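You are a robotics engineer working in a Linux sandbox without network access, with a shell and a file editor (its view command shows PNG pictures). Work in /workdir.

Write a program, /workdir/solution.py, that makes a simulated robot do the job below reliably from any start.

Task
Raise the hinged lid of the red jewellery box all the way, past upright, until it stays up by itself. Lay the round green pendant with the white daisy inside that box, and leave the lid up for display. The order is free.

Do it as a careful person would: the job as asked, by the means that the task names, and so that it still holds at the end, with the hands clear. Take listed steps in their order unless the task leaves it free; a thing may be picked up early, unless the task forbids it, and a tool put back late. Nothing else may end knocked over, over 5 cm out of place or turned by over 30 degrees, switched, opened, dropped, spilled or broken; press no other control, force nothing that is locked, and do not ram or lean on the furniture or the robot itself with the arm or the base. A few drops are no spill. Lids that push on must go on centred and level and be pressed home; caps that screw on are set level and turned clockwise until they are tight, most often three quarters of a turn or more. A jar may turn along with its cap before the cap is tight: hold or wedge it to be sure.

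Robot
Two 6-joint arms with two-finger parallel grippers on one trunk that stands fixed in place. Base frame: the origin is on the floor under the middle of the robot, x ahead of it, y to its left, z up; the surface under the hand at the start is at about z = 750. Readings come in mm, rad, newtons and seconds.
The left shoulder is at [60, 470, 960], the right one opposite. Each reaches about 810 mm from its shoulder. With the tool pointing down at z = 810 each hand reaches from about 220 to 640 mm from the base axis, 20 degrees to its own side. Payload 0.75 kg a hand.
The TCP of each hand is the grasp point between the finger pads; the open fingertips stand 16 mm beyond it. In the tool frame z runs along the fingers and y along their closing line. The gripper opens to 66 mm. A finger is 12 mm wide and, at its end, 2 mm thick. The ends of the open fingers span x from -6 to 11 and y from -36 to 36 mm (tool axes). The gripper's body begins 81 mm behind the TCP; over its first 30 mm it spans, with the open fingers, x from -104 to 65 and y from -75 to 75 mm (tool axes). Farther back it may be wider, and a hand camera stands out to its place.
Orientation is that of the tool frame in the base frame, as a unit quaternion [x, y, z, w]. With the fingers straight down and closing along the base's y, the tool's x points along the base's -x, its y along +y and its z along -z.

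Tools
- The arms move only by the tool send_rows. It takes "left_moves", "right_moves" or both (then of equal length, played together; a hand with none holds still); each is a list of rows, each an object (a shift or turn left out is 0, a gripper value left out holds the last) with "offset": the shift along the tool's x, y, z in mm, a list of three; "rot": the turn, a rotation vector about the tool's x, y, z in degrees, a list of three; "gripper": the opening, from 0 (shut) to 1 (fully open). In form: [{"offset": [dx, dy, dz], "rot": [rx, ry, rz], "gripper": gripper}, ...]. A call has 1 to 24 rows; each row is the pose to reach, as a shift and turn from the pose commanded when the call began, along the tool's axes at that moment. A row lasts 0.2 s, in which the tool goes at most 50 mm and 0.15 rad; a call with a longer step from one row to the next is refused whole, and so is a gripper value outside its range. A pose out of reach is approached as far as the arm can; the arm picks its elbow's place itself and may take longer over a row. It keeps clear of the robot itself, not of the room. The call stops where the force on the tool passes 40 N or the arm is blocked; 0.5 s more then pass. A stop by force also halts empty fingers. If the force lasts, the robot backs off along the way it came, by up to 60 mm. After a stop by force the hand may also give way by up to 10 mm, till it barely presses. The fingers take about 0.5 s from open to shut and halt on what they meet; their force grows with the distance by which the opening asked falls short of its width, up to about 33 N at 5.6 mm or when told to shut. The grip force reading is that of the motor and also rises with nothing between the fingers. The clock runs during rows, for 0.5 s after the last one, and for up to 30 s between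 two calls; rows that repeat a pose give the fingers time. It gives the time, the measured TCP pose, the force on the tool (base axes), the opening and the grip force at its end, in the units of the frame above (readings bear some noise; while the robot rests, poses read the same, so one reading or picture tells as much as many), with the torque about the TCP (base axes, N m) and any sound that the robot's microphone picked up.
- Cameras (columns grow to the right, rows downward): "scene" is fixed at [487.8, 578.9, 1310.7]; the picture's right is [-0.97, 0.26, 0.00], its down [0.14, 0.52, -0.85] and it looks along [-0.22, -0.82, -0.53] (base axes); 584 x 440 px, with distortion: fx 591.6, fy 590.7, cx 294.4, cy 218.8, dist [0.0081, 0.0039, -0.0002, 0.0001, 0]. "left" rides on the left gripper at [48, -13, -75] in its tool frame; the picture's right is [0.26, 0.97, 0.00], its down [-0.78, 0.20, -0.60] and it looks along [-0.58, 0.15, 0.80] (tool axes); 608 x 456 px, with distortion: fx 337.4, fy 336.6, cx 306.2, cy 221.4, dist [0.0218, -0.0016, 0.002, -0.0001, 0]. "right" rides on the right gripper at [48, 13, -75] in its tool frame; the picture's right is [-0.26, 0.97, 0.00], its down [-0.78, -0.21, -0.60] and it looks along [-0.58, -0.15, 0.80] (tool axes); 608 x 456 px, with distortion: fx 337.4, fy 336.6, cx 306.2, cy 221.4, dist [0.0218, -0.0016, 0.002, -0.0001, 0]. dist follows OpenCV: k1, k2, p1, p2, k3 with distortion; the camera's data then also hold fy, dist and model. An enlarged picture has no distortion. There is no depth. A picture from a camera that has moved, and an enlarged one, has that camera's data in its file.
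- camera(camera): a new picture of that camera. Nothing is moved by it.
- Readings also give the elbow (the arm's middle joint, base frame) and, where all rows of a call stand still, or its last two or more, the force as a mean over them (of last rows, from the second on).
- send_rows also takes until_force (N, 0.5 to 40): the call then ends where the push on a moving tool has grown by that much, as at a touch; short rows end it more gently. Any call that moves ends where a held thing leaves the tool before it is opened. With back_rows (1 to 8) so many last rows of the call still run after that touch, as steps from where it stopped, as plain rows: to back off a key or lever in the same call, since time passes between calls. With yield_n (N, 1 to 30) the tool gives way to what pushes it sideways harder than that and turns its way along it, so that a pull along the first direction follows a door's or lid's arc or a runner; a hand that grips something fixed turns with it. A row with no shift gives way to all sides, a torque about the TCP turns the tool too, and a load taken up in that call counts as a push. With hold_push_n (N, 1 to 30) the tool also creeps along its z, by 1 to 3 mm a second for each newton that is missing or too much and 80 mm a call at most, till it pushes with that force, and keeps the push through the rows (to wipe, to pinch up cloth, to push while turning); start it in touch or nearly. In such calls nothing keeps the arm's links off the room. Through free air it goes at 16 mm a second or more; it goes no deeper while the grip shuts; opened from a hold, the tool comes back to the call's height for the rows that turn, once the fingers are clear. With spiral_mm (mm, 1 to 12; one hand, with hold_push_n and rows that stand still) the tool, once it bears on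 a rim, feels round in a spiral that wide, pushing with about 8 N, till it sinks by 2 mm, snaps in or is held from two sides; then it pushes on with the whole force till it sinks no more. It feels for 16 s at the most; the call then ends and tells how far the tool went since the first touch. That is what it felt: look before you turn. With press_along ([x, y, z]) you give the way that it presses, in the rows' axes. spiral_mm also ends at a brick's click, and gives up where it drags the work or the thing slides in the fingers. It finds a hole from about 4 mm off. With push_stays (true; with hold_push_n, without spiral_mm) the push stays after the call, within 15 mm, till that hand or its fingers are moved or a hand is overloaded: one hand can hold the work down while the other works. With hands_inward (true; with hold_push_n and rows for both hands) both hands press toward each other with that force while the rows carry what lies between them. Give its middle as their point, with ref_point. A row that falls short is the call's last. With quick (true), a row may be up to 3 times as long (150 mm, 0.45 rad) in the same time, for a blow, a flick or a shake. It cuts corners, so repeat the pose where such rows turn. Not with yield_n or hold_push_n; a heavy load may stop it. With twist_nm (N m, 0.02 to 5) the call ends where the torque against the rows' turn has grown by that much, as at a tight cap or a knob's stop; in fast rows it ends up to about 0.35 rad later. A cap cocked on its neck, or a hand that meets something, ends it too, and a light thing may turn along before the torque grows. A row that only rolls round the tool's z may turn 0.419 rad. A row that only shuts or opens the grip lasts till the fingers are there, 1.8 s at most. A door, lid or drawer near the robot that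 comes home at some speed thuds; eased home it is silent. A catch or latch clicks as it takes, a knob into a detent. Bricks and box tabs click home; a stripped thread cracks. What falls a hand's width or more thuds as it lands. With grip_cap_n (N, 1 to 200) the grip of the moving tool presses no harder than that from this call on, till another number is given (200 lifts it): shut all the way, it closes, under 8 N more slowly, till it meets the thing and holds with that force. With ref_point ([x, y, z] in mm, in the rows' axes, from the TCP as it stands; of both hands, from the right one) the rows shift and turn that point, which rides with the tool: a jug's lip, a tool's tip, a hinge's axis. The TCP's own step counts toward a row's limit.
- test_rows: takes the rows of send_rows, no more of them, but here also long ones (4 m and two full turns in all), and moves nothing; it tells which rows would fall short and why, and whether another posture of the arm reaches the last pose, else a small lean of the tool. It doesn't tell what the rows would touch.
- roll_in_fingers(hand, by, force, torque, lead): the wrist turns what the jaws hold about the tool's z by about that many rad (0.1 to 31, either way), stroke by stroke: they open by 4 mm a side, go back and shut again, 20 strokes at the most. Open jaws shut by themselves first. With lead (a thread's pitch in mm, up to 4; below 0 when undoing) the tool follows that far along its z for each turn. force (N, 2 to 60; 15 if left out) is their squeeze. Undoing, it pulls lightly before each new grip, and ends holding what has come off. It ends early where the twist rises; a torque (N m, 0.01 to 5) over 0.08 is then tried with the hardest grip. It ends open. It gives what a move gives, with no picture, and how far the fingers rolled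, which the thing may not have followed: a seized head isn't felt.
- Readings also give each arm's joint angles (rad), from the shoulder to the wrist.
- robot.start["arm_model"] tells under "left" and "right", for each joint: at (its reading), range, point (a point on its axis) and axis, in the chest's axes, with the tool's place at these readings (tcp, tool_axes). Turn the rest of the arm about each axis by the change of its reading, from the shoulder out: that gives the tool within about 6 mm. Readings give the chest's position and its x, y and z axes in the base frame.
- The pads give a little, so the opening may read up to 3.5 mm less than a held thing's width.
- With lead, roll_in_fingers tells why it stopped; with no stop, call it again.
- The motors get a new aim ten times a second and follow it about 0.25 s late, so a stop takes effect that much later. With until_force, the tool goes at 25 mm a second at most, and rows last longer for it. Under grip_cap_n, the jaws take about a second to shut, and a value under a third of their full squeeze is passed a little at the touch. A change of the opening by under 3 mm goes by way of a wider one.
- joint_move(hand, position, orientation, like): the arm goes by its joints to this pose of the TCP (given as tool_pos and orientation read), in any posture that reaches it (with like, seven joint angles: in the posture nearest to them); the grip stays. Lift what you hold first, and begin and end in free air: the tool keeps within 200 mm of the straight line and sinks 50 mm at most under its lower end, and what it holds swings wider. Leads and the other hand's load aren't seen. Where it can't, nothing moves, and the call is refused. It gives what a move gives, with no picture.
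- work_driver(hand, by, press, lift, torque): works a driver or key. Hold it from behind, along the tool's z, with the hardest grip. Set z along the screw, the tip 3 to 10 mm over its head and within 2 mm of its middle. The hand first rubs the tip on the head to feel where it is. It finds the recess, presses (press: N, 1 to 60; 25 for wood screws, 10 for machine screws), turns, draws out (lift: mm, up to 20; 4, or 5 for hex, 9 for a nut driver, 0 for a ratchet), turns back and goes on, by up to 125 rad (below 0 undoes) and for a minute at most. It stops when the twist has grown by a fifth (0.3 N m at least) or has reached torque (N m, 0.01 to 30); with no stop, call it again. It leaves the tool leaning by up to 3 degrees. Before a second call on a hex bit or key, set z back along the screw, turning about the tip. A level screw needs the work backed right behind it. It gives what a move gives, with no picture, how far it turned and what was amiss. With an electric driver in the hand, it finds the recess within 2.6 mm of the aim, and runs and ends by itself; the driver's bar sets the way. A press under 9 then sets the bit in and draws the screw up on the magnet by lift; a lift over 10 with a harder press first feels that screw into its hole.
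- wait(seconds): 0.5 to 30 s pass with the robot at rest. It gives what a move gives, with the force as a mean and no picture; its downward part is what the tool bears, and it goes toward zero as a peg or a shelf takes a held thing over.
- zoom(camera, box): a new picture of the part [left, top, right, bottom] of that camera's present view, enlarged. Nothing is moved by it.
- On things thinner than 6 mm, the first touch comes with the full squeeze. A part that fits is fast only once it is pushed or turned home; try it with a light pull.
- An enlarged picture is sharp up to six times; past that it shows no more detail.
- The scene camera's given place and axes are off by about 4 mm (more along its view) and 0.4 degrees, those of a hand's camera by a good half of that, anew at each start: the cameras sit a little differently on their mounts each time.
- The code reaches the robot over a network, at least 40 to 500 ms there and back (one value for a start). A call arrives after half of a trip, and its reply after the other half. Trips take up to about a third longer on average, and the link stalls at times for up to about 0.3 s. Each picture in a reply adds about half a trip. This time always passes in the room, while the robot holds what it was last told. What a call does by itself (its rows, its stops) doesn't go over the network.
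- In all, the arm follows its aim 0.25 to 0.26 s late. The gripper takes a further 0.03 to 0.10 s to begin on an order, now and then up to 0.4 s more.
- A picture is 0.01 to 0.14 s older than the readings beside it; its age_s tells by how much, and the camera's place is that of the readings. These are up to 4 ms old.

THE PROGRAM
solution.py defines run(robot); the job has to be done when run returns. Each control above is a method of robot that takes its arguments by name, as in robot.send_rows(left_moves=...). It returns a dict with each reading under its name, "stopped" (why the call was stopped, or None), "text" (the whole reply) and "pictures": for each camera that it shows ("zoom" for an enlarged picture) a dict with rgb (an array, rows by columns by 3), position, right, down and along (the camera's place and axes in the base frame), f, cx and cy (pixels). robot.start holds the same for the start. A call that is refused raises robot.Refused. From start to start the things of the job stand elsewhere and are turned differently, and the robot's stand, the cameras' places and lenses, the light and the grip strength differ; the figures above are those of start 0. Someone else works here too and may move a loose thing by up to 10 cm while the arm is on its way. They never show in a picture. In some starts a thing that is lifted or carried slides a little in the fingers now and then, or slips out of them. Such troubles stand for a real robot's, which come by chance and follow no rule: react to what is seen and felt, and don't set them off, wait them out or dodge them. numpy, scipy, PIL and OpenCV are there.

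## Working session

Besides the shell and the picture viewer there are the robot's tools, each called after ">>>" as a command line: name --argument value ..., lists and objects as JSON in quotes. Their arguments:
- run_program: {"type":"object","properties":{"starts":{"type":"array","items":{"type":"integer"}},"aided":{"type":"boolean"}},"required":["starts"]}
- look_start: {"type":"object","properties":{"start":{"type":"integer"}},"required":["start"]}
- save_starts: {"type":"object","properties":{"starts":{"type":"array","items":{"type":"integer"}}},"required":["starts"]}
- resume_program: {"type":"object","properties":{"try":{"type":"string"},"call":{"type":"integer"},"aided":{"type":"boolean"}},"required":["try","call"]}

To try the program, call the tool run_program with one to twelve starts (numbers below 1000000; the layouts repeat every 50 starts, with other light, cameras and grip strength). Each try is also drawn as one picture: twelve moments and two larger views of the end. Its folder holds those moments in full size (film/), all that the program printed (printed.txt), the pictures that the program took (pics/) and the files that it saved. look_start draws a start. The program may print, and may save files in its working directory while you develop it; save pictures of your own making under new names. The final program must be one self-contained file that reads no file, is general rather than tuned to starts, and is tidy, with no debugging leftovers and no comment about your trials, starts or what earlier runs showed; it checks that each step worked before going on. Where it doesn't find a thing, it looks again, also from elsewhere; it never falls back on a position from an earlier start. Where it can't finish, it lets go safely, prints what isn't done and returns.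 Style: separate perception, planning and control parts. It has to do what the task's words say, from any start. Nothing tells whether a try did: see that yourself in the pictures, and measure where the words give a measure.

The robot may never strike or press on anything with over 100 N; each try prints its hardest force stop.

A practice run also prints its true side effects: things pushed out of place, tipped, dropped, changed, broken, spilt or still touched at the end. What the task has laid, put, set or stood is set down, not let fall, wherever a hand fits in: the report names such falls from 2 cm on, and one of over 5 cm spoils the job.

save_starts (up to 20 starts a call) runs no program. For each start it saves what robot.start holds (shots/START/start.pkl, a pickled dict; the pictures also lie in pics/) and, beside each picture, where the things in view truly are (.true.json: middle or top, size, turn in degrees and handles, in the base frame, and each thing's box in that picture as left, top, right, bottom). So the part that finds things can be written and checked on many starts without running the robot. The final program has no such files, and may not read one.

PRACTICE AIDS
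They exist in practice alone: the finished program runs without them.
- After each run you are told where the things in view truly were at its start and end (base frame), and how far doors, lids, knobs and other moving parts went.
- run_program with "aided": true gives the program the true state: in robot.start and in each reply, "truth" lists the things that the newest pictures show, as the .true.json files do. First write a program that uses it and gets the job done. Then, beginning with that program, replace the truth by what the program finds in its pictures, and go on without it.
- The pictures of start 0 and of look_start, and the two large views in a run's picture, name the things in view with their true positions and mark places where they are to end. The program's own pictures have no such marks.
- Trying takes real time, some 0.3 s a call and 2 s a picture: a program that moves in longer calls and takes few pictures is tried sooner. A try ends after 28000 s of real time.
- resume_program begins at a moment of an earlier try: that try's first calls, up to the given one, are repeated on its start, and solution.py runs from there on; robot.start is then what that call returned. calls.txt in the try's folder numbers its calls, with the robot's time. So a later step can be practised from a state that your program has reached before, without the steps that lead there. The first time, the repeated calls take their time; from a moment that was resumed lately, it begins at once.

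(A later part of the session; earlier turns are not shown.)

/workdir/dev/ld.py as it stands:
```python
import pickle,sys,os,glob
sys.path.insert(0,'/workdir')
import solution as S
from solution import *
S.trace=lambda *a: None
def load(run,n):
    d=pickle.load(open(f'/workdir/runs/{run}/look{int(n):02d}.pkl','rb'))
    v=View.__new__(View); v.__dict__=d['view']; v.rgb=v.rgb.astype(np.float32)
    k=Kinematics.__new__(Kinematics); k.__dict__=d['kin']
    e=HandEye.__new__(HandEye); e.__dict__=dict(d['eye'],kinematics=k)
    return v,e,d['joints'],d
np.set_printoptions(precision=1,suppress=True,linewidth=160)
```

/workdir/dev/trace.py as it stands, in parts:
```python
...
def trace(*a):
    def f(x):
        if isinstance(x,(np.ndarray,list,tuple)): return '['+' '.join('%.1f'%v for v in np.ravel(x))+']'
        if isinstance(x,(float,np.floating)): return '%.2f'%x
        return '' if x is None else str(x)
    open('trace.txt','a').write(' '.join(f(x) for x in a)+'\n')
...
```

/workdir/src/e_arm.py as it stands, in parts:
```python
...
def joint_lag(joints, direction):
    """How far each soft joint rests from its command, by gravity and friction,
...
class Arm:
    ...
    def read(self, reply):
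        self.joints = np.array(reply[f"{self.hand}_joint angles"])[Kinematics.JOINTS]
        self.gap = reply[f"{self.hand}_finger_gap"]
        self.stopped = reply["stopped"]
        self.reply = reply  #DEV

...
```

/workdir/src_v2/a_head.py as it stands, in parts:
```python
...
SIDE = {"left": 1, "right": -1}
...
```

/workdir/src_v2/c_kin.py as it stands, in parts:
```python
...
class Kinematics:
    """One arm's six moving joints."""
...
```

>>> run_program --starts '[51,74,76,55,60,63,66,68,69,82,89,85]'

```text
start 51: the program ran to its end; ended at 133 s after 75 calls; force stops 0; side effects: none; picture: runs/018_start51/film.png
truly, at the start (base frame, mm): red jewellery box lid middle [439.0, 70.0, 788.0], turned to -0.0 degrees (shut 0.0, open 105.0); daisy pendant middle [418.0, -143.0, 751.0], turned -15.0 degrees; red jewellery box inside top [440.0, 70.0, 755.0], turned -90.0 degrees; red jewellery box middle [440.0, 70.0, 767.0], turned -90.0 degrees; half-painted pendant middle [500.0, -51.0, 751.0], turned -90.0 degrees; flat paint brush middle [455.0, 285.0, 754.0], turned -98.0 degrees; fine paint brush middle [536.0, -170.0, 753.0], turned 117.0 degrees; green paint jar lid middle [552.0, -147.0, 755.0], turned -90.0 degrees; green paint jar middle [568.0, -120.0, 768.0], turned -98.0 degrees; resin brush middle [488.0, 285.0, 753.0], turned -94.0 degrees; blue paint jar lid middle [575.0, -325.0, 785.0], turned -80.0 degrees; mixing dish middle [590.0, 250.0, 763.0], turned -60.0 degrees; blue paint jar middle [575.0, -325.0, 768.0], turned -80.0 degrees; red and white earring middle [647.0, -224.0, 751.0], turned 122.0 degrees
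truly, at the end (base frame, mm): red jewellery box lid middle [515.0, 66.0, 833.0], turned to 105.0 degrees (shut 0.0, open 105.0); daisy pendant middle [452.0, 63.0, 756.0], turned 10.0 degrees; red jewellery box inside top [447.0, 68.0, 755.0], turned -91.0 degrees; wooden liner brush middle [465.0, -395.0, 753.0], turned 103.0 degrees; flat paint brush middle [455.0, 285.0, 754.0], turned -98.0 degrees; yellow pendant middle [530.0, 510.0, 805.0], turned -90.0 degrees; pencil middle [430.0, 570.0, 754.0], turned -86.0 degrees; resin brush middle [488.0, 285.0, 753.0], turned -94.0 degrees; banding wheel middle [530.0, 510.0, 798.0], turned to -0.0 degrees (shut 0.0, open 360.0); sponge middle [480.0, -550.0, 766.0]; cotton bud middle [535.0, -410.0, 752.0], turned 70.0 degrees; banding wheel base middle [530.0, 510.0, 768.0], turned -90.0 degrees; cotton bud middle [558.0, -435.0, 752.0], turned 81.0 degrees; blue paint jar lid middle [575.0, -325.0, 785.0], turned -80.0 degrees; blue paint jar middle [575.0, -325.0, 768.0], turned -80.0 degrees; necklace middle [572.0, -512.0, 752.0], turned -90.0 degrees
truly, parts that move: red jewellery box lid turns from 0 (shut) to 105 (open) degrees: -0 at the start, -0 to 105 on the way, 105 at the end; banding wheel turns from 0 (shut) to 360 (open) degrees: -0 at the start, -0 to -0 on the way, -0 at the end
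Setback: stopped in row 10 (left hand): the held thing left the tool; the commanded pose is now the measured one
Done: the lid is up and the pendant lies in the box, face up.

start 74: the program ran to its end; ended at 296 s after 204 calls; force stops 0; side effects: none; picture: runs/018_start74/film.png
truly, at the start (base frame, mm): red jewellery box lid middle [489.0, 70.0, 788.0], turned to -0.0 degrees (shut 0.0, open 105.0); daisy pendant middle [299.0, -166.0, 751.0], turned -3.0 degrees; red jewellery box inside top [490.0, 70.0, 755.0], turned -90.0 degrees; red jewellery box middle [490.0, 70.0, 767.0], turned -90.0 degrees; flat paint brush middle [505.0, 285.0, 754.0], turned -98.0 degrees; resin brush middle [538.0, 285.0, 753.0], turned -94.0 degrees; half-painted pendant middle [550.0, -51.0, 751.0], turned -90.0 degrees; mixing dish middle [640.0, 250.0, 763.0], turned -60.0 degrees
truly, at the end (base frame, mm): red jewellery box lid middle [580.0, 68.0, 833.0], turned to 105.0 degrees (shut 0.0, open 105.0); daisy pendant middle [522.0, 57.0, 756.0], turned 63.0 degrees; red jewellery box inside top [512.0, 68.0, 755.0], turned -90.0 degrees; wooden liner brush middle [515.0, -395.0, 753.0], turned 103.0 degrees; flat paint brush middle [505.0, 285.0, 754.0], turned -98.0 degrees; pencil middle [480.0, 570.0, 754.0], turned -86.0 degrees; resin brush middle [538.0, 285.0, 753.0], turned -94.0 degrees; sponge middle [530.0, -550.0, 766.0]; cotton bud middle [585.0, -410.0, 752.0], turned 70.0 degrees; cotton bud middle [608.0, -435.0, 752.0], turned 81.0 degrees; blue paint jar lid middle [625.0, -325.0, 785.0], turned -80.0 degrees; blue paint jar middle [625.0, -325.0, 768.0], turned -80.0 degrees; necklace middle [622.0, -512.0,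 752.0], turned -90.0 degrees; mixing dish middle [640.0, 250.0, 763.0], turned -60.0 degrees; fine paint brush middle [586.0, -170.0, 753.0], turned 117.0 degrees
truly, parts that move: red jewellery box lid turns from 0 (shut) to 105 (open) degrees: -0 at the start, -0 to 105 on the way, 105 at the end; banding wheel turns from 0 (shut) to 360 (open) degrees: -0 at the start, -0 to -0 on the way, -0 at the end
Setback: the fingers missed the pendant
Setback: stopped in row 10 (left hand): the held thing left the tool; the commanded pose is now the measured one
Setback: stopped in row 10 (left hand): the held thing left the tool; the commanded pose is now the measured one
Setback: stopped in row 9 (left hand): the held thing left the tool; the commanded pose is now the measured one
Done: the lid is up and the pendant lies in the box, face up.

start 76: the program ran to its end; ended at 153 s after 99 calls; force stops 0; side effects: none; picture: runs/018_start76/film.png
truly, at the start (base frame, mm): red jewellery box lid middle [439.0, 70.0, 788.0], turned to -0.0 degrees (shut 0.0, open 105.0); daisy pendant middle [411.0, -212.0, 751.0], turned -170.0 degrees; red jewellery box inside top [440.0, 70.0, 755.0], turned -90.0 degrees; half-painted pendant middle [500.0, -51.0, 751.0], turned -90.0 degrees; fine paint brush middle [536.0, -170.0, 753.0], turned 117.0 degrees; green paint jar lid middle [552.0, -147.0, 755.0], turned -90.0 degrees; green paint jar middle [568.0, -120.0, 768.0], turned -98.0 degrees; red jewellery box middle [440.0, 70.0, 767.0], turned -90.0 degrees; flat paint brush middle [455.0, 285.0, 754.0], turned -98.0 degrees; blue paint jar lid middle [575.0, -325.0, 785.0], turned -80.0 degrees; resin brush middle [488.0, 285.0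, 753.0], turned -94.0 degrees; wooden liner brush middle [465.0, -395.0, 753.0], turned 103.0 degrees; blue paint jar middle [575.0, -325.0, 768.0], turned -80.0 degrees; red and white earring middle [647.0, -224.0, 751.0], turned 122.0 degrees; mixing dish middle [590.0, 250.0, 763.0], turned -60.0 degrees
truly, at the end (base frame, mm): red jewellery box lid middle [517.0, 67.0, 834.0], turned to 102.6 degrees (shut 0.0, open 105.0); daisy pendant middle [461.0, 57.0, 756.0], turned -156.0 degrees; red jewellery box inside top [451.0, 67.0, 755.0], turned -90.0 degrees; wooden liner brush middle [465.0, -395.0, 753.0], turned 103.0 degrees; flat paint brush middle [455.0, 285.0, 754.0], turned -98.0 degrees; sponge middle [480.0, -550.0, 766.0]; resin brush middle [488.0, 285.0, 753.0], turned -94.0 degrees; cotton bud middle [535.0, -410.0, 752.0], turned 70.0 degrees; blue paint jar lid middle [575.0, -325.0, 785.0], turned -80.0 degrees; cotton bud middle [558.0, -435.0, 752.0], turned 81.0 degrees; blue paint jar middle [575.0, -325.0, 768.0], turned -80.0 degrees; necklace middle [572.0, -512.0, 752.0], turned -90.0 degrees; fine paint brush middle [536.0, -170.0, 753.0], turned 117.0 degrees; mixing dish middle [590.0, 250.0, 763.0], turned -60.0 degrees; water glass middle [650.0, -415.0, 787.0], turned -90.0 degrees; green paint jar lid middle [552.0, -147.0, 755.0], turned -90.0 degrees
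truly, parts that move: red jewellery box lid turns from 0 (shut) to 105 (open) degrees: -0 at the start, -0 to 102.6 on the way, 102.6 at the end; banding wheel turns from 0 (shut) to 360 (open) degrees: -0 at the start, -0 to -0 on the way, -0 at the end
Setback: the pendant is not where it was
Done: the lid is up and the pendant lies in the box, face up.

start 55: the program ran to its end; ended at 128 s after 66 calls; force stops 0; side effects: none; picture: runs/018_start55/film.png
truly, at the start (base frame, mm): red jewellery box lid middle [439.0, 20.0, 788.0], turned to -0.0 degrees (shut 0.0, open 105.0); daisy pendant middle [256.0, -102.0, 751.0], turned -156.0 degrees; red jewellery box inside top [440.0, 20.0, 755.0], turned -90.0 degrees; red jewellery box middle [440.0, 20.0, 767.0], turned -90.0 degrees; half-painted pendant middle [500.0, -101.0, 751.0], turned -90.0 degrees; flat paint brush middle [455.0, 235.0, 754.0], turned -98.0 degrees; green paint jar middle [568.0, -170.0, 768.0], turned -98.0 degrees; fine paint brush middle [536.0, -220.0, 753.0], turned 117.0 degrees; green paint jar lid middle [552.0, -197.0, 755.0], turned -90.0 degrees; resin brush middle [488.0, 235.0, 753.0], turned -94.0 degrees; mixing dish middle [590.0, 200.0, 763.0], turned -60.0 degrees; blue paint jar lid middle [575.0, -375.0, 785.0], turned -80.0 degrees; blue paint jar middle [575.0, -375.0, 768.0], turned -80.0 degrees; red and white earring middle [647.0, -274.0, 751.0], turned 122.0 degrees; wooden liner brush middle [465.0, -445.0, 753.0], turned 103.0 degrees; yellow pendant middle [530.0, 460.0, 805.0], turned -90.0 degrees
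truly, at the end (base frame, mm): red jewellery box lid middle [513.0, 15.0, 833.0], turned to 105.0 degrees (shut 0.0, open 105.0); daisy pendant middle [452.0, 24.0, 756.0], turned 135.0 degrees; red jewellery box inside top [445.0, 15.0, 755.0], turned -90.0 degrees; wooden liner brush middle [465.0, -445.0, 753.0], turned 103.0 degrees; flat paint brush middle [455.0, 235.0, 754.0], turned -98.0 degrees; resin brush middle [488.0, 235.0, 753.0], turned -94.0 degrees; cotton bud middle [535.0, -460.0, 752.0], turned 70.0 degrees; sponge middle [480.0, -600.0, 766.0]; blue paint jar lid middle [575.0, -375.0, 785.0], turned -80.0 degrees; blue paint jar middle [575.0, -375.0, 768.0], turned -80.0 degrees; cotton bud middle [558.0, -485.0, 752.0], turned 81.0 degrees; fine paint brush middle [536.0, -220.0, 753.0], turned 117.0 degrees; green paint jar lid middle [552.0, -197.0, 755.0], turned -90.0 degrees; water glass middle [650.0, -465.0, 787.0], turned -90.0 degrees; mixing dish middle [590.0, 200.0, 763.0], turned -60.0 degrees; green paint jar middle [568.0, -170.0, 768.0], turned -98.0 degrees
truly, parts that move: red jewellery box lid turns from 0 (shut) to 105 (open) degrees: -0 at the start, -0 to 105 on the way, 105 at the end; banding wheel turns from 0 (shut) to 360 (open) degrees: -0 at the start, -0 to -0 on the way, -0 at the end
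Setback: stopped in row 8 (right hand): the held thing left the tool; the commanded pose is now the measured one
Done: the lid is up and the pendant lies in the box, face up.

start 60: the program ran to its end; ended at 130 s after 71 calls; force stops 0; side effects: none; picture: runs/018_start60/film.png
truly, at the start (base frame, mm): red jewellery box lid middle [439.0, 20.0, 788.0], turned to -0.0 degrees (shut 0.0, open 105.0); daisy pendant middle [266.0, -203.0, 751.0], turned -97.0 degrees; red jewellery box inside top [440.0, 20.0, 755.0], turned -90.0 degrees; red jewellery box middle [440.0, 20.0, 767.0], turned -90.0 degrees; flat paint brush middle [455.0, 235.0, 754.0], turned -98.0 degrees; half-painted pendant middle [500.0, -101.0, 751.0], turned -90.0 degrees; resin brush middle [488.0, 235.0, 753.0], turned -94.0 degrees; fine paint brush middle [536.0, -220.0, 753.0], turned 117.0 degrees; green paint jar lid middle [552.0, -197.0, 755.0], turned -90.0 degrees; green paint jar middle [568.0, -170.0, 768.0], turned -98.0 degrees; blue paint jar lid middle [575.0, -375.0, 785.0], turned -80.0 degrees
truly, at the end (base frame, mm): red jewellery box lid middle [509.0, 19.0, 834.0], turned to 103.8 degrees (shut 0.0, open 105.0); daisy pendant middle [450.0, 24.0, 756.0], turned -157.0 degrees; red jewellery box inside top [442.0, 18.0, 755.0], turned -90.0 degrees; pencil middle [430.0, 520.0, 754.0], turned -86.0 degrees; wooden liner brush middle [465.0, -445.0, 753.0], turned 103.0 degrees; banding wheel middle [530.0, 460.0, 798.0], turned to -0.0 degrees (shut 0.0, open 360.0); flat paint brush middle [455.0, 235.0, 754.0], turned -98.0 degrees; banding wheel base middle [530.0, 460.0, 768.0], turned -90.0 degrees; cotton bud middle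 [535.0, -460.0, 752.0], turned 70.0 degrees; resin brush middle [488.0, 235.0, 753.0], turned -94.0 degrees; blue paint jar lid middle [575.0, -375.0, 785.0], turned -80.0 degrees; sponge middle [480.0, -600.0, 766.0]; blue paint jar middle [575.0, -375.0, 768.0], turned -80.0 degrees; cotton bud middle [558.0, -485.0, 752.0], turned 81.0 degrees; fine paint brush middle [536.0, -220.0, 753.0], turned 117.0 degrees; necklace middle [572.0, -562.0, 752.0], turned -90.0 degrees
truly, parts that move: red jewellery box lid turns from 0 (shut) to 105 (open) degrees: -0 at the start, -0 to 105 on the way, 103.8 at the end; banding wheel turns from 0 (shut) to 360 (open) degrees: -0 at the start, -0 to -0 on the way, -0 at the end
Setback: the pendant has moved
Setback: stopped in row 11 (right hand): the held thing left the tool; the commanded pose is now the measured one
Done: the lid is up and the pendant lies in the box, face up.

start 63: the program ran to its end; ended at 91 s after 48 calls; force stops 0; side effects: none; picture: runs/018_start63/film.png
truly, at the start (base frame, mm): red jewellery box lid middle [489.0, 70.0, 788.0], turned to -0.0 degrees (shut 0.0, open 105.0); daisy pendant middle [305.0, -137.0, 751.0], turned -52.0 degrees; red jewellery box inside top [490.0, 70.0, 755.0], turned -90.0 degrees; flat paint brush middle [505.0, 285.0, 754.0], turned -98.0 degrees; red jewellery box middle [490.0, 70.0, 767.0], turned -90.0 degrees; resin brush middle [538.0, 285.0, 753.0], turned -94.0 degrees; half-painted pendant middle [550.0, -51.0, 751.0], turned -90.0 degrees; mixing dish middle [640.0, 250.0, 763.0], turned -60.0 degrees; fine paint brush middle [586.0, -170.0, 753.0], turned 117.0 degrees; green paint jar lid middle [602.0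, -147.0, 755.0], turned -90.0 degrees; green paint jar middle [618.0, -120.0, 768.0], turned -98.0 degrees; yellow pendant middle [580.0, 510.0, 805.0], turned -90.0 degrees; banding wheel middle [580.0, 510.0, 798.0], turned to -0.0 degrees (shut 0.0, open 360.0); blue paint jar lid middle [625.0, -325.0, 785.0], turned -80.0 degrees; wooden liner brush middle [515.0, -395.0, 753.0], turned 103.0 degrees
truly, at the end (base frame, mm): red jewellery box lid middle [564.0, 70.0, 833.0], turned to 105.0 degrees (shut 0.0, open 105.0); daisy pendant middle [505.0, 62.0, 756.0], turned -13.0 degrees; red jewellery box inside top [496.0, 69.0, 755.0], turned -90.0 degrees; wooden liner brush middle [515.0, -395.0, 753.0], turned 103.0 degrees; flat paint brush middle [505.0, 285.0, 754.0], turned -98.0 degrees; resin brush middle [538.0, 285.0, 753.0], turned -94.0 degrees; sponge middle [530.0, -550.0, 766.0]; cotton bud middle [585.0, -410.0, 752.0], turned 70.0 degrees; cotton bud middle [608.0, -435.0, 752.0], turned 81.0 degrees; blue paint jar lid middle [625.0, -325.0, 785.0], turned -80.0 degrees; blue paint jar middle [625.0, -325.0, 768.0], turned -80.0 degrees; necklace middle [622.0, -512.0, 752.0], turned -90.0 degrees; fine paint brush middle [586.0, -170.0, 753.0], turned 117.0 degrees; mixing dish middle [640.0, 250.0, 763.0], turned -60.0 degrees; red jewellery box middle [496.0, 69.0, 767.0], turned -90.0 degrees
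truly, parts that move: red jewellery box lid turns from 0 (shut) to 105 (open) degrees: -0 at the start, -0 to 105 on the way, 105 at the end; banding wheel turns from 0 (shut) to 360 (open) degrees: -0 at the start, -0 to -0 on the way, -0 at the end
Done: the lid is up and the pendant lies in the box, face up.

start 66: the program ran to its end; ended at 1 s after 1 calls; force stops 0; side effects: box red lid was not taken as far as it goes; picture: runs/018_start66/film.png
truly, at the start (base frame, mm): red jewellery box lid middle [389.0, 120.0, 788.0], turned to -0.0 degrees (shut 0.0, open 105.0); daisy pendant middle [279.0, 89.0, 751.0], turned 59.0 degrees; red jewellery box inside top [390.0, 120.0, 755.0], turned -90.0 degrees; half-painted pendant middle [450.0, -1.0, 751.0], turned -90.0 degrees; red jewellery box middle [390.0, 120.0, 767.0], turned -90.0 degrees; flat paint brush middle [405.0, 335.0, 754.0], turned -98.0 degrees; resin brush middle [438.0, 335.0, 753.0], turned -94.0 degrees; green paint jar middle [518.0, -70.0, 768.0], turned -98.0 degrees; green paint jar lid middle [502.0, -97.0, 755.0], turned -90.0 degrees; fine paint brush middle [486.0, -120.0, 753.0], turned 117.0 degrees; mixing dish middle [540.0, 300.0, 763.0], turned -60.0 degrees; yellow pendant middle [480.0, 560.0, 805.0], turned -90.0 degrees; banding wheel middle [480.0, 560.0, 798.0], turned to -0.0 degrees (shut 0.0, open 360.0); square pendant blank middle [600.0, 410.0, 752.0], turned -84.0 degrees; banding wheel base middle [480.0, 560.0, 768.0], turned -90.0 degrees; blue paint jar lid middle [525.0, -275.0, 785.0], turned -80.0 degrees
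truly, at the end (base frame, mm): red jewellery box lid middle [389.0, 120.0, 788.0], turned to -0.0 degrees (shut 0.0, open 105.0); daisy pendant middle [279.0, 89.0, 751.0], turned 59.0 degrees; red jewellery box inside top [390.0, 120.0, 755.0], turned -90.0 degrees; half-painted pendant middle [450.0, -1.0, 751.0], turned -90.0 degrees; red jewellery box middle [390.0, 120.0, 767.0], turned -90.0 degrees; flat paint brush middle [405.0, 335.0, 754.0], turned -98.0 degrees; resin brush middle [438.0, 335.0, 753.0], turned -94.0 degrees; green paint jar middle [518.0, -70.0, 768.0], turned -98.0 degrees; green paint jar lid middle [502.0, -97.0, 755.0], turned -90.0 degrees; fine paint brush middle [486.0, -120.0, 753.0], turned 117.0 degrees; mixing dish middle [540.0, 300.0, 763.0], turned -60.0 degrees; yellow pendant middle [480.0, 560.0, 805.0], turned -90.0 degrees; banding wheel middle [480.0, 560.0, 798.0], turned to -0.0 degrees (shut 0.0, open 360.0); square pendant blank middle [600.0, 410.0, 752.0], turned -84.0 degrees; banding wheel base middle [480.0, 560.0, 768.0], turned -90.0 degrees; blue paint jar lid middle [525.0, -275.0, 785.0], turned -80.0 degrees
truly, parts that move: red jewellery box lid turns from 0 (shut) to 105 (open) degrees: -0 at the start, -0 to -0 on the way, -0 at the end; banding wheel turns from 0 (shut) to 360 (open) degrees: -0 at the start, -0 to -0 on the way, -0 at the end
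Setback: the right hand cannot reach [354.   0. 999.]
Setback: the right hand cannot reach [354.   0. 999.]
Setback: the right hand cannot reach [354.   0. 999.]
Setback: the right hand cannot reach [354.   0. 999.]
Setback: the right hand cannot reach [354.   0. 999.]
Not done: the lid is not all the way up.
Not done: the pendant was not seen in the box.

start 68: the program ran to its end; ended at 103 s after 59 calls; force stops 0; side effects: none; picture: runs/018_start68/film.png
truly, at the start (base frame, mm): red jewellery box lid middle [389.0, 70.0, 788.0], turned to -0.0 degrees (shut 0.0, open 105.0); daisy pendant middle [233.0, -146.0, 751.0], turned 75.0 degrees; red jewellery box inside top [390.0, 70.0, 755.0], turned -90.0 degrees; red jewellery box middle [390.0, 70.0, 767.0], turned -90.0 degrees; half-painted pendant middle [450.0, -51.0, 751.0], turned -90.0 degrees; green paint jar middle [518.0, -120.0, 768.0], turned -98.0 degrees; fine paint brush middle [486.0, -170.0, 753.0], turned 117.0 degrees; green paint jar lid middle [502.0, -147.0, 755.0], turned -90.0 degrees; flat paint brush middle [405.0, 285.0, 754.0], turned -98.0 degrees; resin brush middle [438.0, 285.0, 753.0], turned -94.0 degrees; mixing dish middle [540.0, 250.0, 763.0], turned -60.0 degrees
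truly, at the end (base frame, mm): red jewellery box lid middle [463.0, 67.0, 833.0], turned to 105.0 degrees (shut 0.0, open 105.0); daisy pendant middle [405.0, 81.0, 756.0], turned -25.0 degrees; red jewellery box inside top [395.0, 68.0, 755.0], turned -90.0 degrees; wooden liner brush middle [415.0, -395.0, 753.0], turned 103.0 degrees; flat paint brush middle [405.0, 285.0, 754.0], turned -98.0 degrees; banding wheel middle [480.0, 510.0, 798.0], turned to -0.0 degrees (shut 0.0, open 360.0); resin brush middle [438.0, 285.0, 753.0], turned -94.0 degrees; sponge middle [430.0, -550.0, 766.0]; cotton bud middle [485.0, -410.0, 752.0], turned 70.0 degrees; blue paint jar lid middle [525.0, -325.0, 785.0], turned -80.0 degrees; cotton bud middle [508.0, -435.0, 752.0], turned 81.0 degrees; blue paint jar middle [525.0, -325.0, 768.0], turned -80.0 degrees; necklace middle [522.0, -512.0, 752.0], turned -90.0 degrees; mixing dish middle [540.0, 250.0, 763.0], turned -60.0 degrees; water glass middle [600.0, -415.0, 787.0], turned -90.0 degrees; fine paint brush middle [486.0, -170.0, 753.0], turned 117.0 degrees
truly, parts that move: red jewellery box lid turns from 0 (shut) to 105 (open) degrees: -0 at the start, -0 to 105 on the way, 105 at the end; banding wheel turns from 0 (shut) to 360 (open) degrees: -0 at the start, -0 to -0 on the way, -0 at the end
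Setback: the pendant is not where it was
Done: the lid is up and the pendant lies in the box, face up.

start 69: the program ran to its end; ended at 120 s after 70 calls; force stops 0; side effects: none; picture: runs/018_start69/film.png
truly, at the start (base frame, mm): red jewellery box lid middle [389.0, 120.0, 788.0], turned to -0.0 degrees (shut 0.0, open 105.0); daisy pendant middle [245.0, -116.0, 751.0], turned 97.0 degrees; red jewellery box inside top [390.0, 120.0, 755.0], turned -90.0 degrees; flat paint brush middle [405.0, 335.0, 754.0], turned -98.0 degrees; resin brush middle [438.0, 335.0, 753.0], turned -94.0 degrees; mixing dish middle [540.0, 300.0, 763.0], turned -60.0 degrees; red jewellery box middle [390.0, 120.0, 767.0], turned -90.0 degrees; yellow pendant middle [480.0, 560.0, 805.0], turned -90.0 degrees; banding wheel middle [480.0, 560.0, 798.0], turned to -0.0 degrees (shut 0.0, open 360.0); square pendant blank middle [600.0, 410.0, 752.0], turned -84.0 degrees; orange paint jar lid middle [664.0, 203.0, 785.0], turned -124.0 degrees; half-painted pendant middle [450.0, -1.0, 751.0], turned -90.0 degrees; fine paint brush middle [486.0, -120.0, 753.0], turned 117.0 degrees; brush pot middle [700.0, 300.0, 797.0], turned -90.0 degrees; orange paint jar middle [664.0, 203.0, 768.0], turned -124.0 degrees; green paint jar middle [518.0, -70.0, 768.0], turned -98.0 degrees
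truly, at the end (base frame, mm): red jewellery box lid middle [465.0, 116.0, 834.0], turned to 103.6 degrees (shut 0.0, open 105.0); daisy pendant middle [409.0, 109.0, 756.0], turned 135.0 degrees; red jewellery box inside top [398.0, 116.0, 755.0], turned -90.0 degrees; flat paint brush middle [405.0, 335.0, 754.0], turned -98.0 degrees; wooden liner brush middle [415.0, -345.0, 753.0], turned 103.0 degrees; sponge middle [430.0, -500.0, 766.0]; resin brush middle [438.0, 335.0, 753.0], turned -94.0 degrees; cotton bud middle [485.0, -360.0, 752.0], turned 70.0 degrees; cotton bud middle [508.0, -385.0, 752.0], turned 81.0 degrees; blue paint jar lid middle [525.0, -275.0, 785.0], turned -80.0 degrees; necklace middle [522.0, -462.0, 752.0], turned -90.0 degrees; blue paint jar middle [525.0, -275.0, 768.0], turned -80.0 degrees; mixing dish middle [540.0, 300.0, 763.0], turned -60.0 degrees; red jewellery box middle [398.0, 116.0, 767.0], turned -90.0 degrees; water glass middle [600.0, -365.0, 787.0], turned -90.0 degrees; fine paint brush middle [486.0, -120.0, 753.0], turned 117.0 degrees
truly, parts that move: red jewellery box lid turns from 0 (shut) to 105 (open) degrees: -0 at the start, -0 to 103.6 on the way, 103.6 at the end; banding wheel turns from 0 (shut) to 360 (open) degrees: -0 at the start, -0 to -0 on the way, -0 at the end; hair dryer switch slides from 0 (shut) to 24 (open) mm: -0 at the start, -0 to -0 on the way, -0 at the end
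Setback: the pendant is not where it was
Done: the lid is up and the pendant lies in the box, face up.

start 82: the program ran to its end; ended at 90 s after 48 calls; force stops 0; side effects: none; picture: runs/018_start82/film.png
truly, at the start (base frame, mm): red jewellery box lid middle [389.0, 20.0, 788.0], turned to -0.0 degrees (shut 0.0, open 105.0); daisy pendant middle [213.0, -195.0, 751.0], turned 138.0 degrees; red jewellery box inside top [390.0, 20.0, 755.0], turned -90.0 degrees; flat paint brush middle [405.0, 235.0, 754.0], turned -98.0 degrees; red jewellery box middle [390.0, 20.0, 767.0], turned -90.0 degrees; resin brush middle [438.0, 235.0, 753.0], turned -94.0 degrees; fine paint brush middle [486.0, -220.0, 753.0], turned 117.0 degrees; green paint jar middle [518.0, -170.0, 768.0], turned -98.0 degrees; half-painted pendant middle [450.0, -101.0, 751.0], turned -90.0 degrees; green paint jar lid middle [502.0, -197.0, 755.0], turned -90.0 degrees; blue paint jar lid middle [525.0, -375.0, 785.0], turned -80.0 degrees; mixing dish middle [540.0, 200.0, 763.0], turned -60.0 degrees; blue paint jar middle [525.0, -375.0, 768.0], turned -80.0 degrees; red and white earring middle [597.0, -274.0, 751.0], turned 122.0 degrees; wooden liner brush middle [415.0, -445.0, 753.0], turned 103.0 degrees; cotton bud middle [485.0, -460.0, 752.0], turned 70.0 degrees
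truly, at the end (base frame, mm): red jewellery box lid middle [460.0, 18.0, 833.0], turned to 104.7 degrees (shut 0.0, open 105.0); daisy pendant middle [404.0, 31.0, 756.0], turned 19.0 degrees; red jewellery box inside top [392.0, 19.0, 755.0], turned -90.0 degrees; wooden liner brush middle [415.0, -445.0, 753.0], turned 103.0 degrees; flat paint brush middle [405.0, 235.0, 754.0], turned -98.0 degrees; blue paint jar lid middle [525.0, -375.0, 785.0], turned -80.0 degrees; cotton bud middle [485.0, -460.0, 752.0], turned 70.0 degrees; resin brush middle [438.0, 235.0, 753.0], turned -94.0 degrees; blue paint jar middle [525.0, -375.0, 768.0], turned -80.0 degrees; sponge middle [430.0, -600.0, 766.0]; cotton bud middle [508.0, -485.0, 752.0], turned 81.0 degrees; fine paint brush middle [486.0, -220.0, 753.0], turned 117.0 degrees; necklace middle [522.0, -562.0, 752.0], turned -90.0 degrees; green paint jar lid middle [502.0, -197.0, 755.0], turned -90.0 degrees; water glass middle [600.0, -465.0, 787.0], turned -90.0 degrees; green paint jar middle [518.0, -170.0, 768.0], turned -98.0 degrees
truly, parts that move: red jewellery box lid turns from 0 (shut) to 105 (open) degrees: -0 at the start, -0 to 105 on the way, 104.7 at the end; banding wheel turns from 0 (shut) to 360 (open) degrees: -0 at the start, -0 to -0 on the way, -0 at the end
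Done: the lid is up and the pendant lies in the box, face up.

start 89: the program ran to its end; ended at 79 s after 47 calls; force stops 0; side effects: none; picture: runs/018_start89/film.png
truly, at the start (base frame, mm): red jewellery box lid middle [439.0, 120.0, 788.0], turned to -0.0 degrees (shut 0.0, open 105.0); daisy pendant middle [234.0, -102.0, 751.0], turned 83.0 degrees; red jewellery box inside top [440.0, 120.0, 755.0], turned -90.0 degrees; half-painted pendant middle [500.0, -1.0, 751.0], turned -90.0 degrees; fine paint brush middle [536.0, -120.0, 753.0], turned 117.0 degrees; green paint jar lid middle [552.0, -97.0, 755.0], turned -90.0 degrees; green paint jar middle [568.0, -70.0, 768.0], turned -98.0 degrees; red jewellery box middle [440.0, 120.0, 767.0], turned -90.0 degrees; blue paint jar lid middle [575.0, -275.0, 785.0], turned -80.0 degrees; blue paint jar middle [575.0, -275.0, 768.0], turned -80.0 degrees; wooden liner brush middle [465.0, -345.0, 753.0], turned 103.0 degrees; flat paint brush middle [455.0, 335.0, 754.0], turned -98.0 degrees; red and white earring middle [647.0, -174.0, 751.0], turned 122.0 degrees; resin brush middle [488.0, 335.0, 753.0], turned -94.0 degrees; red and green earring middle [688.0, -226.0, 751.0], turned -70.0 degrees; mixing dish middle [590.0, 300.0, 763.0], turned -60.0 degrees
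truly, at the end (base frame, mm): red jewellery box lid middle [510.0, 121.0, 833.0], turned to 104.0 degrees (shut 0.0, open 105.0); daisy pendant middle [453.0, 113.0, 756.0], turned 179.0 degrees; red jewellery box inside top [443.0, 121.0, 755.0], turned -90.0 degrees; flat paint brush middle [455.0, 335.0, 754.0], turned -98.0 degrees; wooden liner brush middle [465.0, -345.0, 753.0], turned 103.0 degrees; sponge middle [480.0, -500.0, 766.0]; resin brush middle [488.0, 335.0, 753.0], turned -94.0 degrees; cotton bud middle [535.0, -360.0, 752.0], turned 70.0 degrees; yellow pendant middle [530.0, 560.0, 805.0], turned -90.0 degrees; banding wheel middle [530.0, 560.0, 798.0], turned to -0.0 degrees (shut 0.0, open 360.0); pencil middle [430.0, 620.0, 754.0], turned -86.0 degrees; cotton bud middle [558.0, -385.0, 752.0], turned 81.0 degrees; banding wheel base middle [530.0, 560.0, 768.0], turned -90.0 degrees; blue paint jar lid middle [575.0, -275.0, 785.0], turned -80.0 degrees; necklace middle [572.0, -462.0, 752.0], turned -90.0 degrees; blue paint jar middle [575.0, -275.0, 768.0], turned -80.0 degrees
truly, parts that move: red jewellery box lid turns from 0 (shut) to 105 (open) degrees: -0 at the start, -0 to 105 on the way, 104 at the end; banding wheel turns from 0 (shut) to 360 (open) degrees: -0 at the start, -0 to -0 on the way, -0 at the end
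Done: the lid is up and the pendant lies in the box, face up.

start 85: the program ran to its end; ended at 78 s after 45 calls; force stops 0; side effects: none; picture: runs/018_start85/film.png
truly, at the start (base frame, mm): red jewellery box lid middle [489.0, 70.0, 788.0], turned to -0.0 degrees (shut 0.0, open 105.0); daisy pendant middle [297.0, -49.0, 751.0], turned 119.0 degrees; red jewellery box inside top [490.0, 70.0, 755.0], turned -90.0 degrees; red jewellery box middle [490.0, 70.0, 767.0], turned -90.0 degrees; flat paint brush middle [505.0, 285.0, 754.0], turned -98.0 degrees; resin brush middle [538.0, 285.0, 753.0], turned -94.0 degrees; half-painted pendant middle [550.0, -51.0, 751.0], turned -90.0 degrees; mixing dish middle [640.0, 250.0, 763.0], turned -60.0 degrees; fine paint brush middle [586.0, -170.0, 753.0], turned 117.0 degrees; green paint jar middle [618.0, -120.0, 768.0], turned -98.0 degrees; green paint jar lid middle [602.0, -147.0, 755.0], turned -90.0 degrees; yellow pendant middle [580.0, 510.0, 805.0], turned -90.0 degrees; banding wheel middle [580.0, 510.0, 798.0], turned to -0.0 degrees (shut 0.0, open 360.0); square pendant blank middle [700.0, 360.0, 752.0], turned -84.0 degrees; banding wheel base middle [580.0, 510.0, 768.0], turned -90.0 degrees; orange paint jar lid middle [764.0, 153.0, 785.0], turned -124.0 degrees
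truly, at the end (base frame, mm): red jewellery box lid middle [563.0, 66.0, 833.0], turned to 105.0 degrees (shut 0.0, open 105.0); daisy pendant middle [505.0, 54.0, 756.0], turned 146.0 degrees; red jewellery box inside top [495.0, 66.0, 755.0], turned -90.0 degrees; wooden liner brush middle [515.0, -395.0, 753.0], turned 103.0 degrees; flat paint brush middle [505.0, 285.0, 754.0], turned -98.0 degrees; sponge middle [530.0, -550.0, 766.0]; resin brush middle [538.0, 285.0, 753.0], turned -94.0 degrees; cotton bud middle [585.0, -410.0, 752.0], turned 70.0 degrees; cotton bud middle [608.0, -435.0, 752.0], turned 81.0 degrees; blue paint jar lid middle [625.0, -325.0, 785.0], turned -80.0 degrees; blue paint jar middle [625.0, -325.0, 768.0], turned -80.0 degrees; necklace middle [622.0, -512.0, 752.0], turned -90.0 degrees; fine paint brush middle [586.0, -170.0, 753.0], turned 117.0 degrees; mixing dish middle [640.0, 250.0, 763.0], turned -60.0 degrees
truly, parts that move: red jewellery box lid turns from 0 (shut) to 105 (open) degrees: -0 at the start, -0 to 105 on the way, 105 at the end; banding wheel turns from 0 (shut) to 360 (open) degrees: -0 at the start, -0 to -0 on the way, -0 at the end
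Done: the lid is up and the pendant lies in the box, face up.
```

```bash
cd /workdir && cat > dev/tr.sh <<'E'
grep -E "^(FAIL|STOP|miss|laid|confirm|plan|look|leans)" runs/$1/trace.txt | cut -c1-${2:-75} | awk '/^look/{printf "%s ", $2; next}{print}'
E
sh dev/tr.sh 018_start74; sed -n 1,24p runs/018_start74/trace.txt | cut -c1-150; cat runs/018_start66/calls.txt | head -3; ls runs/018_start66 runs/018_start66/pics
```

```text
0 leans [30.0 45.0 45.0] -0.10
1 2 3 leans [30.0 45.0 45.0] -0.22
4 5 6 leans [30.0 45.0 45.0] 102.69
7 8 plan right 50.15 0 42.15 [-215.0 -180.0 0.0] 50.00 0 False
9 10 plan right 50.09 0 41.72 [-215.0 -180.0 0.0] 50.00 0 False
11 12 13 miss [-1.0 -0.1 0.0]
laid [-3.6 -7.7 -2.3 -1.4 0.9 0.1]
14 plan left -69.91 20 21.25 [8.0 -8.0 5.0] -40 20 True
15 16 plan left -69.81 20 20.25 [8.0 -8.0 5.0] -40 20 True
17 18 19 miss [-3.3 -1.3 -0.3]
20 21 miss [-3.4 0.1 -3.9]
22 23 miss [1.1 0.5 -1.2]
FAIL the fingers missed the pendant
24 25 plan left -49.81 20 22.04 [8.0 -8.0 5.0] -40 20 True
26 plan left -49.81 20 21.91 [8.0 -8.0 5.0] -40 20 True
27 28 29 miss [-1.5 -0.2 -0.1]
STOP [372.9 7.1 789.5] 19.40 [-10.0 17.4 1.9] [38.8 58.5 12.5 -0.3 0.0 9.6]
FAIL stopped in row 10 (left hand): the held thing left the tool; the comma
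30 31 plan left -59.81 20 56.46 [8.0 -8.0 5.0] -40 20 True
32 plan left -59.81 20 56.04 [8.0 -8.0 5.0] -40 20 True
33 34 35 miss [-3.0 -1.0 -0.2]
36 37 miss [0.5 1.0 0.2]
STOP [400.3 47.7 790.2] 19.00 [0.9 -0.9 2.8] [10.4 18.9 11.2 0.2 0.2 9.0] s
FAIL stopped in row 10 (left hand): the held thing left the tool; the comma
38 39 plan left -39.81 20 31.35 [8.0 -8.0 5.0] -40 20 True
40 plan left -49.81 20 26.42 [8.0 -8.0 5.0] -40 20 True
41 42 43 miss [-1.8 -0.1 0.2]
STOP [410.0 63.3 791.7] 4.90 [3.6 -5.4 1.6] [2.0 -2.1 14.3 -0.9 -0.8 1.4] s
FAIL stopped in row 9 (left hand): the held thing left the tool; the comman
44 45 plan left -39.81 20 26.41 [8.0 -8.0 5.0] -40 20 True
46 plan left -39.81 20 26.53 [8.0 -8.0 5.0] -40 20 True
47 48 49 miss [-1.3 -0.7 0.3]
50 laid [-1.4 3.2 -0.2 0.6 0.6 0.2]
51 52 confirm [8.1 -9.1 5.0] 105.68
jump right [268.4 -103.4 1057.2] [-0.5 -0.0 0.2 -0.1 0.2 0.0] 
follow right [281.2 -398.5 958.9] [-1.2 -1.6 1.1 0.1 -0.0 0.1] 65.90 [11.1 4.8 4.3] 304.83
jump left [323.7 136.7 982.7] [-0.0 -0.7 2.9 -0.1 -0.2 -0.1] 
follow left [413.1 134.4 855.7] [-0.6 0.2 -0.7 0.0 0.1 -0.3] 65.70 [2.5 -3.6 5.8] 458.10
look 0 left 8.60 [413.6 134.3 855.9]
box 0.84 0.99 0.01 1.53 -0.10 75 [0.9 0.0 0.1 -1.9 0.5 -2.4 486.7 66.2 0.3 749.9] [-0.0 -0.0 0.0 0.0 -0.0 -0.0]
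leans [30.0 45.0 45.0] -0.10
follow left [407.3 65.7 806.5] [0.4 0.0 -0.8 0.2 -0.2 0.0] 65.70 [-8.4 16.1 2.2] 472.79
look 1 left 11.50 [407.7 65.6 806.6]
box 0.96 1.00 0.02 1.63 0.13 78 [0.8 0.0 -0.0 -2.2 0.7 -2.4 487.7 68.8 -0.2 750.1] [-0.0 -0.3 -0.0 0.0 0.0 0.1]
follow left [428.4 69.3 786.6] [0.8 -0.4 -2.2 0.2 -0.1 -0.3] 43.90 [-9.6 13.3 5.0] 479.43
look 2 left 14.10 [429.0 69.6 786.5]
box 0.99 1.00 0.01 0.93 0.26 66 [0.8 0.0 0.1 -2.2 0.7 -2.4 487.4 69.7 -0.2 749.6] [-0.0 -0.2 -0.0 0.0 0.1 -0.0]
settle left [429.5 68.8 783.4] [0.9 1.1 0.8 -0.0 0.1 0.2]
settle left [430.7 69.3 789.6] [-0.2 0.6 -5.4 0.2 0.2 -0.2]
settle left [433.1 66.9 790.4] [-2.6 2.7 -6.1 1.0 0.6 0.2]
settle left [429.6 69.2 782.7] [0.8 0.7 1.5 -0.3 0.1 0.5]
settle left [430.9 70.2 789.0] [-0.5 -0.4 -4.9 0.4 -0.1 -0.6]
relax left [431.0 69.1 789.1] [0.8 -1.2 -4.0]
gap left [432.2 69.3 789.7] 23.50 4.30 [1.4 -2.4 0.0]
follow left [582.5 68.4 882.3] [-1.1 0.4 -0.7 0.1 -0.2 -0.2] 24.10 [-18.3 20.0 -0.6] 553.39
gap left [583.3 67.9 882.6] 43.70 0.10 [-16.7 19.4 0.8]
follow left [548.0 66.0 908.5] [0.2 1.9 2.1 0.3 -0.4 0.1] 43.70 [18.0 -19.8 -2.8] 536.85
follow left [417.0 138.8 853.1] [-2.6 -0.7 1.9 0.1 -0.1 -0.3] 65.70 [13.1 -13.1 -4.9] 457.40
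1 0.8 s camera
runs/018_start66:
calls.txt
film
film.png
pics
printed.txt
solution.py
trace.txt

runs/018_start66/pics:
000_left.json
000_left.png
000_right.json
000_right.png
000_scene.json
000_scene.png
001_scene.json
001_scene.png
```

>>> save_starts --starts '[66]'

```text
shots/66: start.pkl, pics/000_scene.true.json, pics/000_right.true.json, pics/000_left.true.json
```

```bash
cd /workdir && cat > dev/lag2.py <<'E'
exec(open('dev/ld.py').read())
np.set_printoptions(precision=2)
def recs(run):
    f=open(f'runs/{run}/lag.pkl','rb');o=[]
    while True:
        try:o.append(pickle.load(f))
        except EOFError:return o
if __name__=='__main__':
  for r in recs(sys.argv[1])[int(sys.argv[2]):int(sys.argv[3])]:
    c=r['commands'][-1];D=np.degrees
    print(r['hand'][0],r['who'][0][:6],'dc',D(c-r['c0']),'dj',D(r['j']-r['j0']),'lag/f',(r['j']-c-joint_lag(c,0))/(joint_lag(c,-1)-joint_lag(c,0)))
E
python3 dev/lag2.py 018_start74 1 12; python3 - <<'E'
exec(open('/workdir/dev/ld.py').read())
np.set_printoptions(precision=2)
st=pickle.load(open('/workdir/shots/66/start.pkl','rb'))
for h in SIDE:
    k=Kinematics(st,h); print(h,st[h+'_tool_pos'],st[h+'_joint angles'],k.rest)
print(k.limits.T)
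J=np.array([[pickle.load(open(f'/workdir/shots/{s}/start.pkl','rb'))[h+x] for h in SIDE] for s in range(40) for x in ['_joint angles']]);print(J.min(0),J.max(0),sep='\n')
J=np.array([[pickle.load(open(f'/workdir/shots/{s}/start.pkl','rb'))[h+x] for h in SIDE] for s in range(40) for x in ['_tool_pos']]);print(J.min(0),J.max(0),np.linalg.norm(J[:,0]-J[:,1],axis=1).min(),sep='\n')
E
```

```text
l follow dc [ -7.94  11.48  11.71   0.16 -34.45 -51.48] dj [ -7.68  10.31  10.37  -0.23 -33.63 -50.99] lag/f [ 1.02 -0.99 -1.38 -1.81  1.45  3.25]
l follow dc [ 14.85  11.44  -5.47 -35.61  -4.95  86.57] dj [ 14.53  11.37  -4.31 -34.91  -5.67  85.79] lag/f [-1.32 -1.16  1.27  2.97 -1.57 -2.48]
l follow dc [-2.67  3.53 -1.87 -0.6  -3.44 -1.59] dj [-2.24  3.36 -1.7  -0.78 -2.75 -0.81] lag/f [ 1.17 -1.32  1.52  2.4   1.57  1.98]
l settle dc [ 0.    0.4  -0.21 -0.52 -0.16  0.44] dj [ 0.1   0.5  -0.2  -0.72 -0.29  0.27] lag/f [ 1.17 -1.23  1.48  1.68  0.74 -0.18]
l settle dc [-0.16 -2.69  0.    0.6   0.52 -0.3 ] dj [-0.11 -0.69 -0.06  0.34  0.52 -0.17] lag/f [ 1.49  0.55  1.33 -0.02  0.73  0.66]
l settle dc [ 0.    2.32  0.   -0.3  -0.44  0.  ] dj [-0.17  0.    0.   -0.4  -0.97  0.17] lag/f [ 0.34 -1.5   1.33 -0.7  -1.7   1.81]
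l settle dc [ 0.33  0.59  0.    0.3   0.59 -0.12] dj [ 0.29  0.8   0.    0.    0.57 -0.29] lag/f [ 0.08 -1.32  1.33 -2.7  -1.79  0.7 ]
l settle dc [-0.3  -2.91  0.    0.25  0.    0.42] dj [-0.29 -0.8   0.    0.86  0.4   0.11] lag/f [ 0.17  0.55  1.33  1.34  0.03 -1.34]
l relax dc [0.   0.41 0.37 0.   0.   0.  ] dj [ 0.    0.    0.    0.   -0.29  0.06] lag/f [ 0.17  0.18  0.4   1.34 -1.27 -0.96]
l set_ga dc [0. 0. 0. 0. 0. 0.] dj [-0.11  0.   -0.11  0.    0.    0.  ] lag/f [-0.59  0.18  0.11  1.34 -1.27 -0.96]
l follow dc [ -9.27   8.33 -26.51  -5.92   5.76 -13.05] dj [ -9.11   7.39 -26.99  -5.67   6.3  -13.29] lag/f [ 0.48 -0.74 -1.09  2.96  1.19 -2.59]
left [384.2, 327.2, 1032.5] [0.415, -0.007, 0.0, 1.672, 0.0, 1.489, 0.414] [ 0.41 -0.01  1.67  0.    1.49  0.41]
right [354.0, 0.0, 994.5] [1.011, 0.913, 0.0, 0.326, 0.002, 1.918, 1.009] [1.01 0.91 0.33 0.   1.92 1.01]
[[-3.05 -1.82  0.03 -3.05 -1.83 -3.05]
 [ 3.05  1.22  3.11  3.05  2.2   3.05]]
[[ 0.28 -0.03  0.    1.03 -0.    1.44  0.28]
 [ 0.7   0.03  0.    0.68 -0.    1.44  0.7 ]]
[[1.07 0.44 0.   1.68 0.   1.81 1.07]
 [1.09 0.58 0.   1.49 0.   1.89 1.09]]
[[ 262.4   58.8  995.8]
 [ 262.  -215.3  995.1]]
[[ 430.3  361.4 1125. ]
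 [ 378.8  -27.7 1117. ]]
197.45115851774585
```

```bash
cd /workdir && cat > dev/lag3.py <<'E'
__name__='x'
exec(open('dev/lag2.py').read())
for run in sorted(os.listdir('runs')):
  if run[:3] not in sys.argv[1:] or not os.path.exists(f'runs/{run}/lag.pkl'): continue
  R=recs(run);out=run[4:]
  for h in SIDE:
    for j in (1,2):
      o={1:[],-1:[]}
      for r in R:
        if r['hand']!=h or not r['known'] or r['who'][0] not in('follow','settle') or r['who'][1] in('touch_down',): continue
        C=np.vstack([r['c0'],r['commands']]);c=C[-1]
        dj=r['j'][j]-r['j0'][j];d=np.sign(dj)
        if abs(dj)<0.006 or (d*(c[j]-C[:,j])).min()<-1e-4: continue
        o[d].append(((r['j']-c-joint_lag(c,0))/(joint_lag(c,-1)-joint_lag(c,0)))[j])
      out+=f' | {h[0]}{j} '+' '.join('%5.2f±%.2f'%(np.median(v),1.48*np.median(np.abs(v-np.median(v)))) if len(v)>1 else '    --    ' for v in o.values())
  print(out)
E
python3 dev/lag3.py 017 018; cat runs/01[78]*/trace.txt | awk '/^settle/{n++;next}{if(n)c[n]++;n=0}END{for(k in c)print k,c[k]}'
```

```text
start11 | l1 -1.02±0.15  1.24±0.12 | l2 -0.48±0.27  1.00±0.19 | r1 -1.09±0.22  1.10±0.14 | r2 -1.41±0.88  0.86±1.47
start15 | l1 -1.00±0.09  1.22±0.15 | l2 -1.55±0.16  0.57±0.52 | r1     --         --     | r2     --         --    
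start4 | l1 -1.11±0.14  1.44±0.16 | l2 -1.37±0.52  0.96±0.41 | r1 -1.16±0.08  1.02±0.27 | r2 -0.46±1.60  1.06±0.65
start7 | l1 -1.12±0.20  1.22±0.23 | l2 -0.96±0.39  0.88±0.62 | r1 -1.04±0.07  1.20±0.03 | r2 -0.75±0.50  0.40±0.84
start8 | l1 -0.98±0.16  1.14±0.15 | l2 -0.81±0.78  0.44±0.49 | r1 -1.13±0.28  1.10±0.13 | r2 -1.12±0.50  1.56±0.88
start51 | l1 -1.04±0.24  1.16±0.18 | l2 -0.98±0.62  1.31±0.95 | r1 -1.08±0.05  1.21±0.05 | r2 -1.20±0.05  0.90±0.60
start55 | l1 -0.99±0.08  1.00±0.06 | l2 -0.66±0.64  1.17±0.37 | r1 -1.11±0.33  1.42±0.31 | r2 -1.22±0.25  1.48±0.45
start60 | l1 -1.18±0.03  1.17±0.05 | l2 -0.75±0.26  1.50±0.49 | r1 -1.07±0.11  1.04±0.21 | r2 -0.73±0.62  0.96±0.43
start63 | l1 -1.08±0.15  1.23±0.21 | l2 -1.30±0.69  0.79±1.01 | r1     --         --     | r2     --         --    
start68 | l1 -1.07±0.03  1.06±0.10 | l2 -1.05±0.17  1.25±0.76 | r1 -0.97±0.15  1.04±0.18 | r2 -0.97±0.36  0.99±0.52
start69 | l1 -1.03±0.16  1.19±0.27 | l2 -1.19±0.39 -0.20±1.54 | r1     --         --     | r2     --         --    
start74 | l1 -1.06±0.18  1.16±0.25 | l2 -1.32±0.80  1.13±0.72 | r1 -0.87±0.17  1.16±0.25 | r2 -1.87±0.35 -0.78±0.21
start76 | l1 -1.16±0.12  1.18±0.13 | l2 -0.72±0.60  0.92±1.13 | r1 -1.09±0.02  1.02±0.04 | r2 -1.01±0.26  1.44±0.59
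start82 | l1 -1.08±0.18  1.13±0.17 | l2 -1.12±0.55  1.33±0.04 | r1 -1.12±0.16  1.16±0.15 | r2 -0.90±0.08  0.77±0.57
start85 | l1 -1.14±0.04  1.06±0.04 | l2 -1.29±0.57  1.30±0.16 | r1     --         --     | r2     --         --    
start89 | l1 -1.04±0.04  1.19±0.06 | l2 -1.08±0.30  1.30±0.25 | r1     --         --     | r2     --         --    
1 38
2 11
3 3
5 6
```

```bash
cd /workdir && cat > dev/lag4.py <<'E'
__name__='x'
exec(open('dev/lag2.py').read())
o=[]
for run in sorted(os.listdir('runs')):
  if run[:3] not in sys.argv[1:] or not os.path.exists(f'runs/{run}/lag.pkl'): continue
  for r in recs(run):
    c=r['commands'][-1];D=np.degrees
    if r['who'][0]=='settle' and abs(D(c-r['c0'])[1])>1.2:
        f=(joint_lag(c,-1)-joint_lag(c,0))[1];d=np.sign((c-r['c0'])[1])
        want=D(c+joint_lag(c,d)-r['j0'])[1]
        o.append('%s %s %.2f>%.2f'%(run[9:],r['who'][1][:3],want,D(r['j']-r['j0'])[1]))
print(' | '.join(o))
E
python3 dev/lag4.py 017 018; for d in runs/01[78]*; do awk -v d=$d '/^settle/{n++;s=s" "$6" "$7" "$8"]";next}{if(n>=5)print d,s;n=0;s=""}' $d/trace.txt; done
```

```text
4 tak -0.22>0.00 | 4 tak 0.07>0.00 | 8 tak -0.22>-0.29 | 8 tak 0.14>0.29 | 8 tak -0.21>0.00 | 68 rai -0.15>-0.17 | 68 rai 0.09>0.00 | 69 rai -0.15>0.00 | 69 tak 0.08>-0.00 | 74 rai -0.18>-0.69 | 74 rai 0.58>0.00 | 74 rai -0.29>-0.80 | 74 rai -0.21>-0.11 | 74 tak 0.26>0.00 | 76 rai -0.34>-0.23 | 76 tak -0.18>-0.23
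runs/017_start4  [0.6 -1.0 1.7] [-0.2 1.1 0.7] [-0.2 1.9 -1.2] [0.0 -1.2 -0.1] [-0.8 0.8 -0.6]
runs/017_start8  [1.1 -0.2 1.9] [-0.0 1.2 -1.2] [-0.6 1.1 -0.9] [-1.3 0.1 0.0] [-0.4 -0.5 -0.2]
runs/018_start51  [0.2 1.7 0.3] [-0.8 -1.0 1.0] [-0.1 -1.5 0.1] [0.6 1.5 -0.4] [0.2 -0.1 1.0]
runs/018_start68  [0.6 1.3 -0.4] [-0.3 -1.2 0.6] [-0.9 -1.0 -0.2] [-0.5 2.1 -1.5] [0.3 1.9 -0.4]
runs/018_start74  [0.9 1.1 0.8] [-0.2 0.6 -5.4] [-2.6 2.7 -6.1] [0.8 0.7 1.5] [-0.5 -0.4 -4.9]
runs/018_start74  [-0.3 1.1 0.3] [0.8 -0.8 0.2] [-0.3 -1.1 -0.4] [-1.1 1.3 0.1] [1.1 -0.2 0.4]
```

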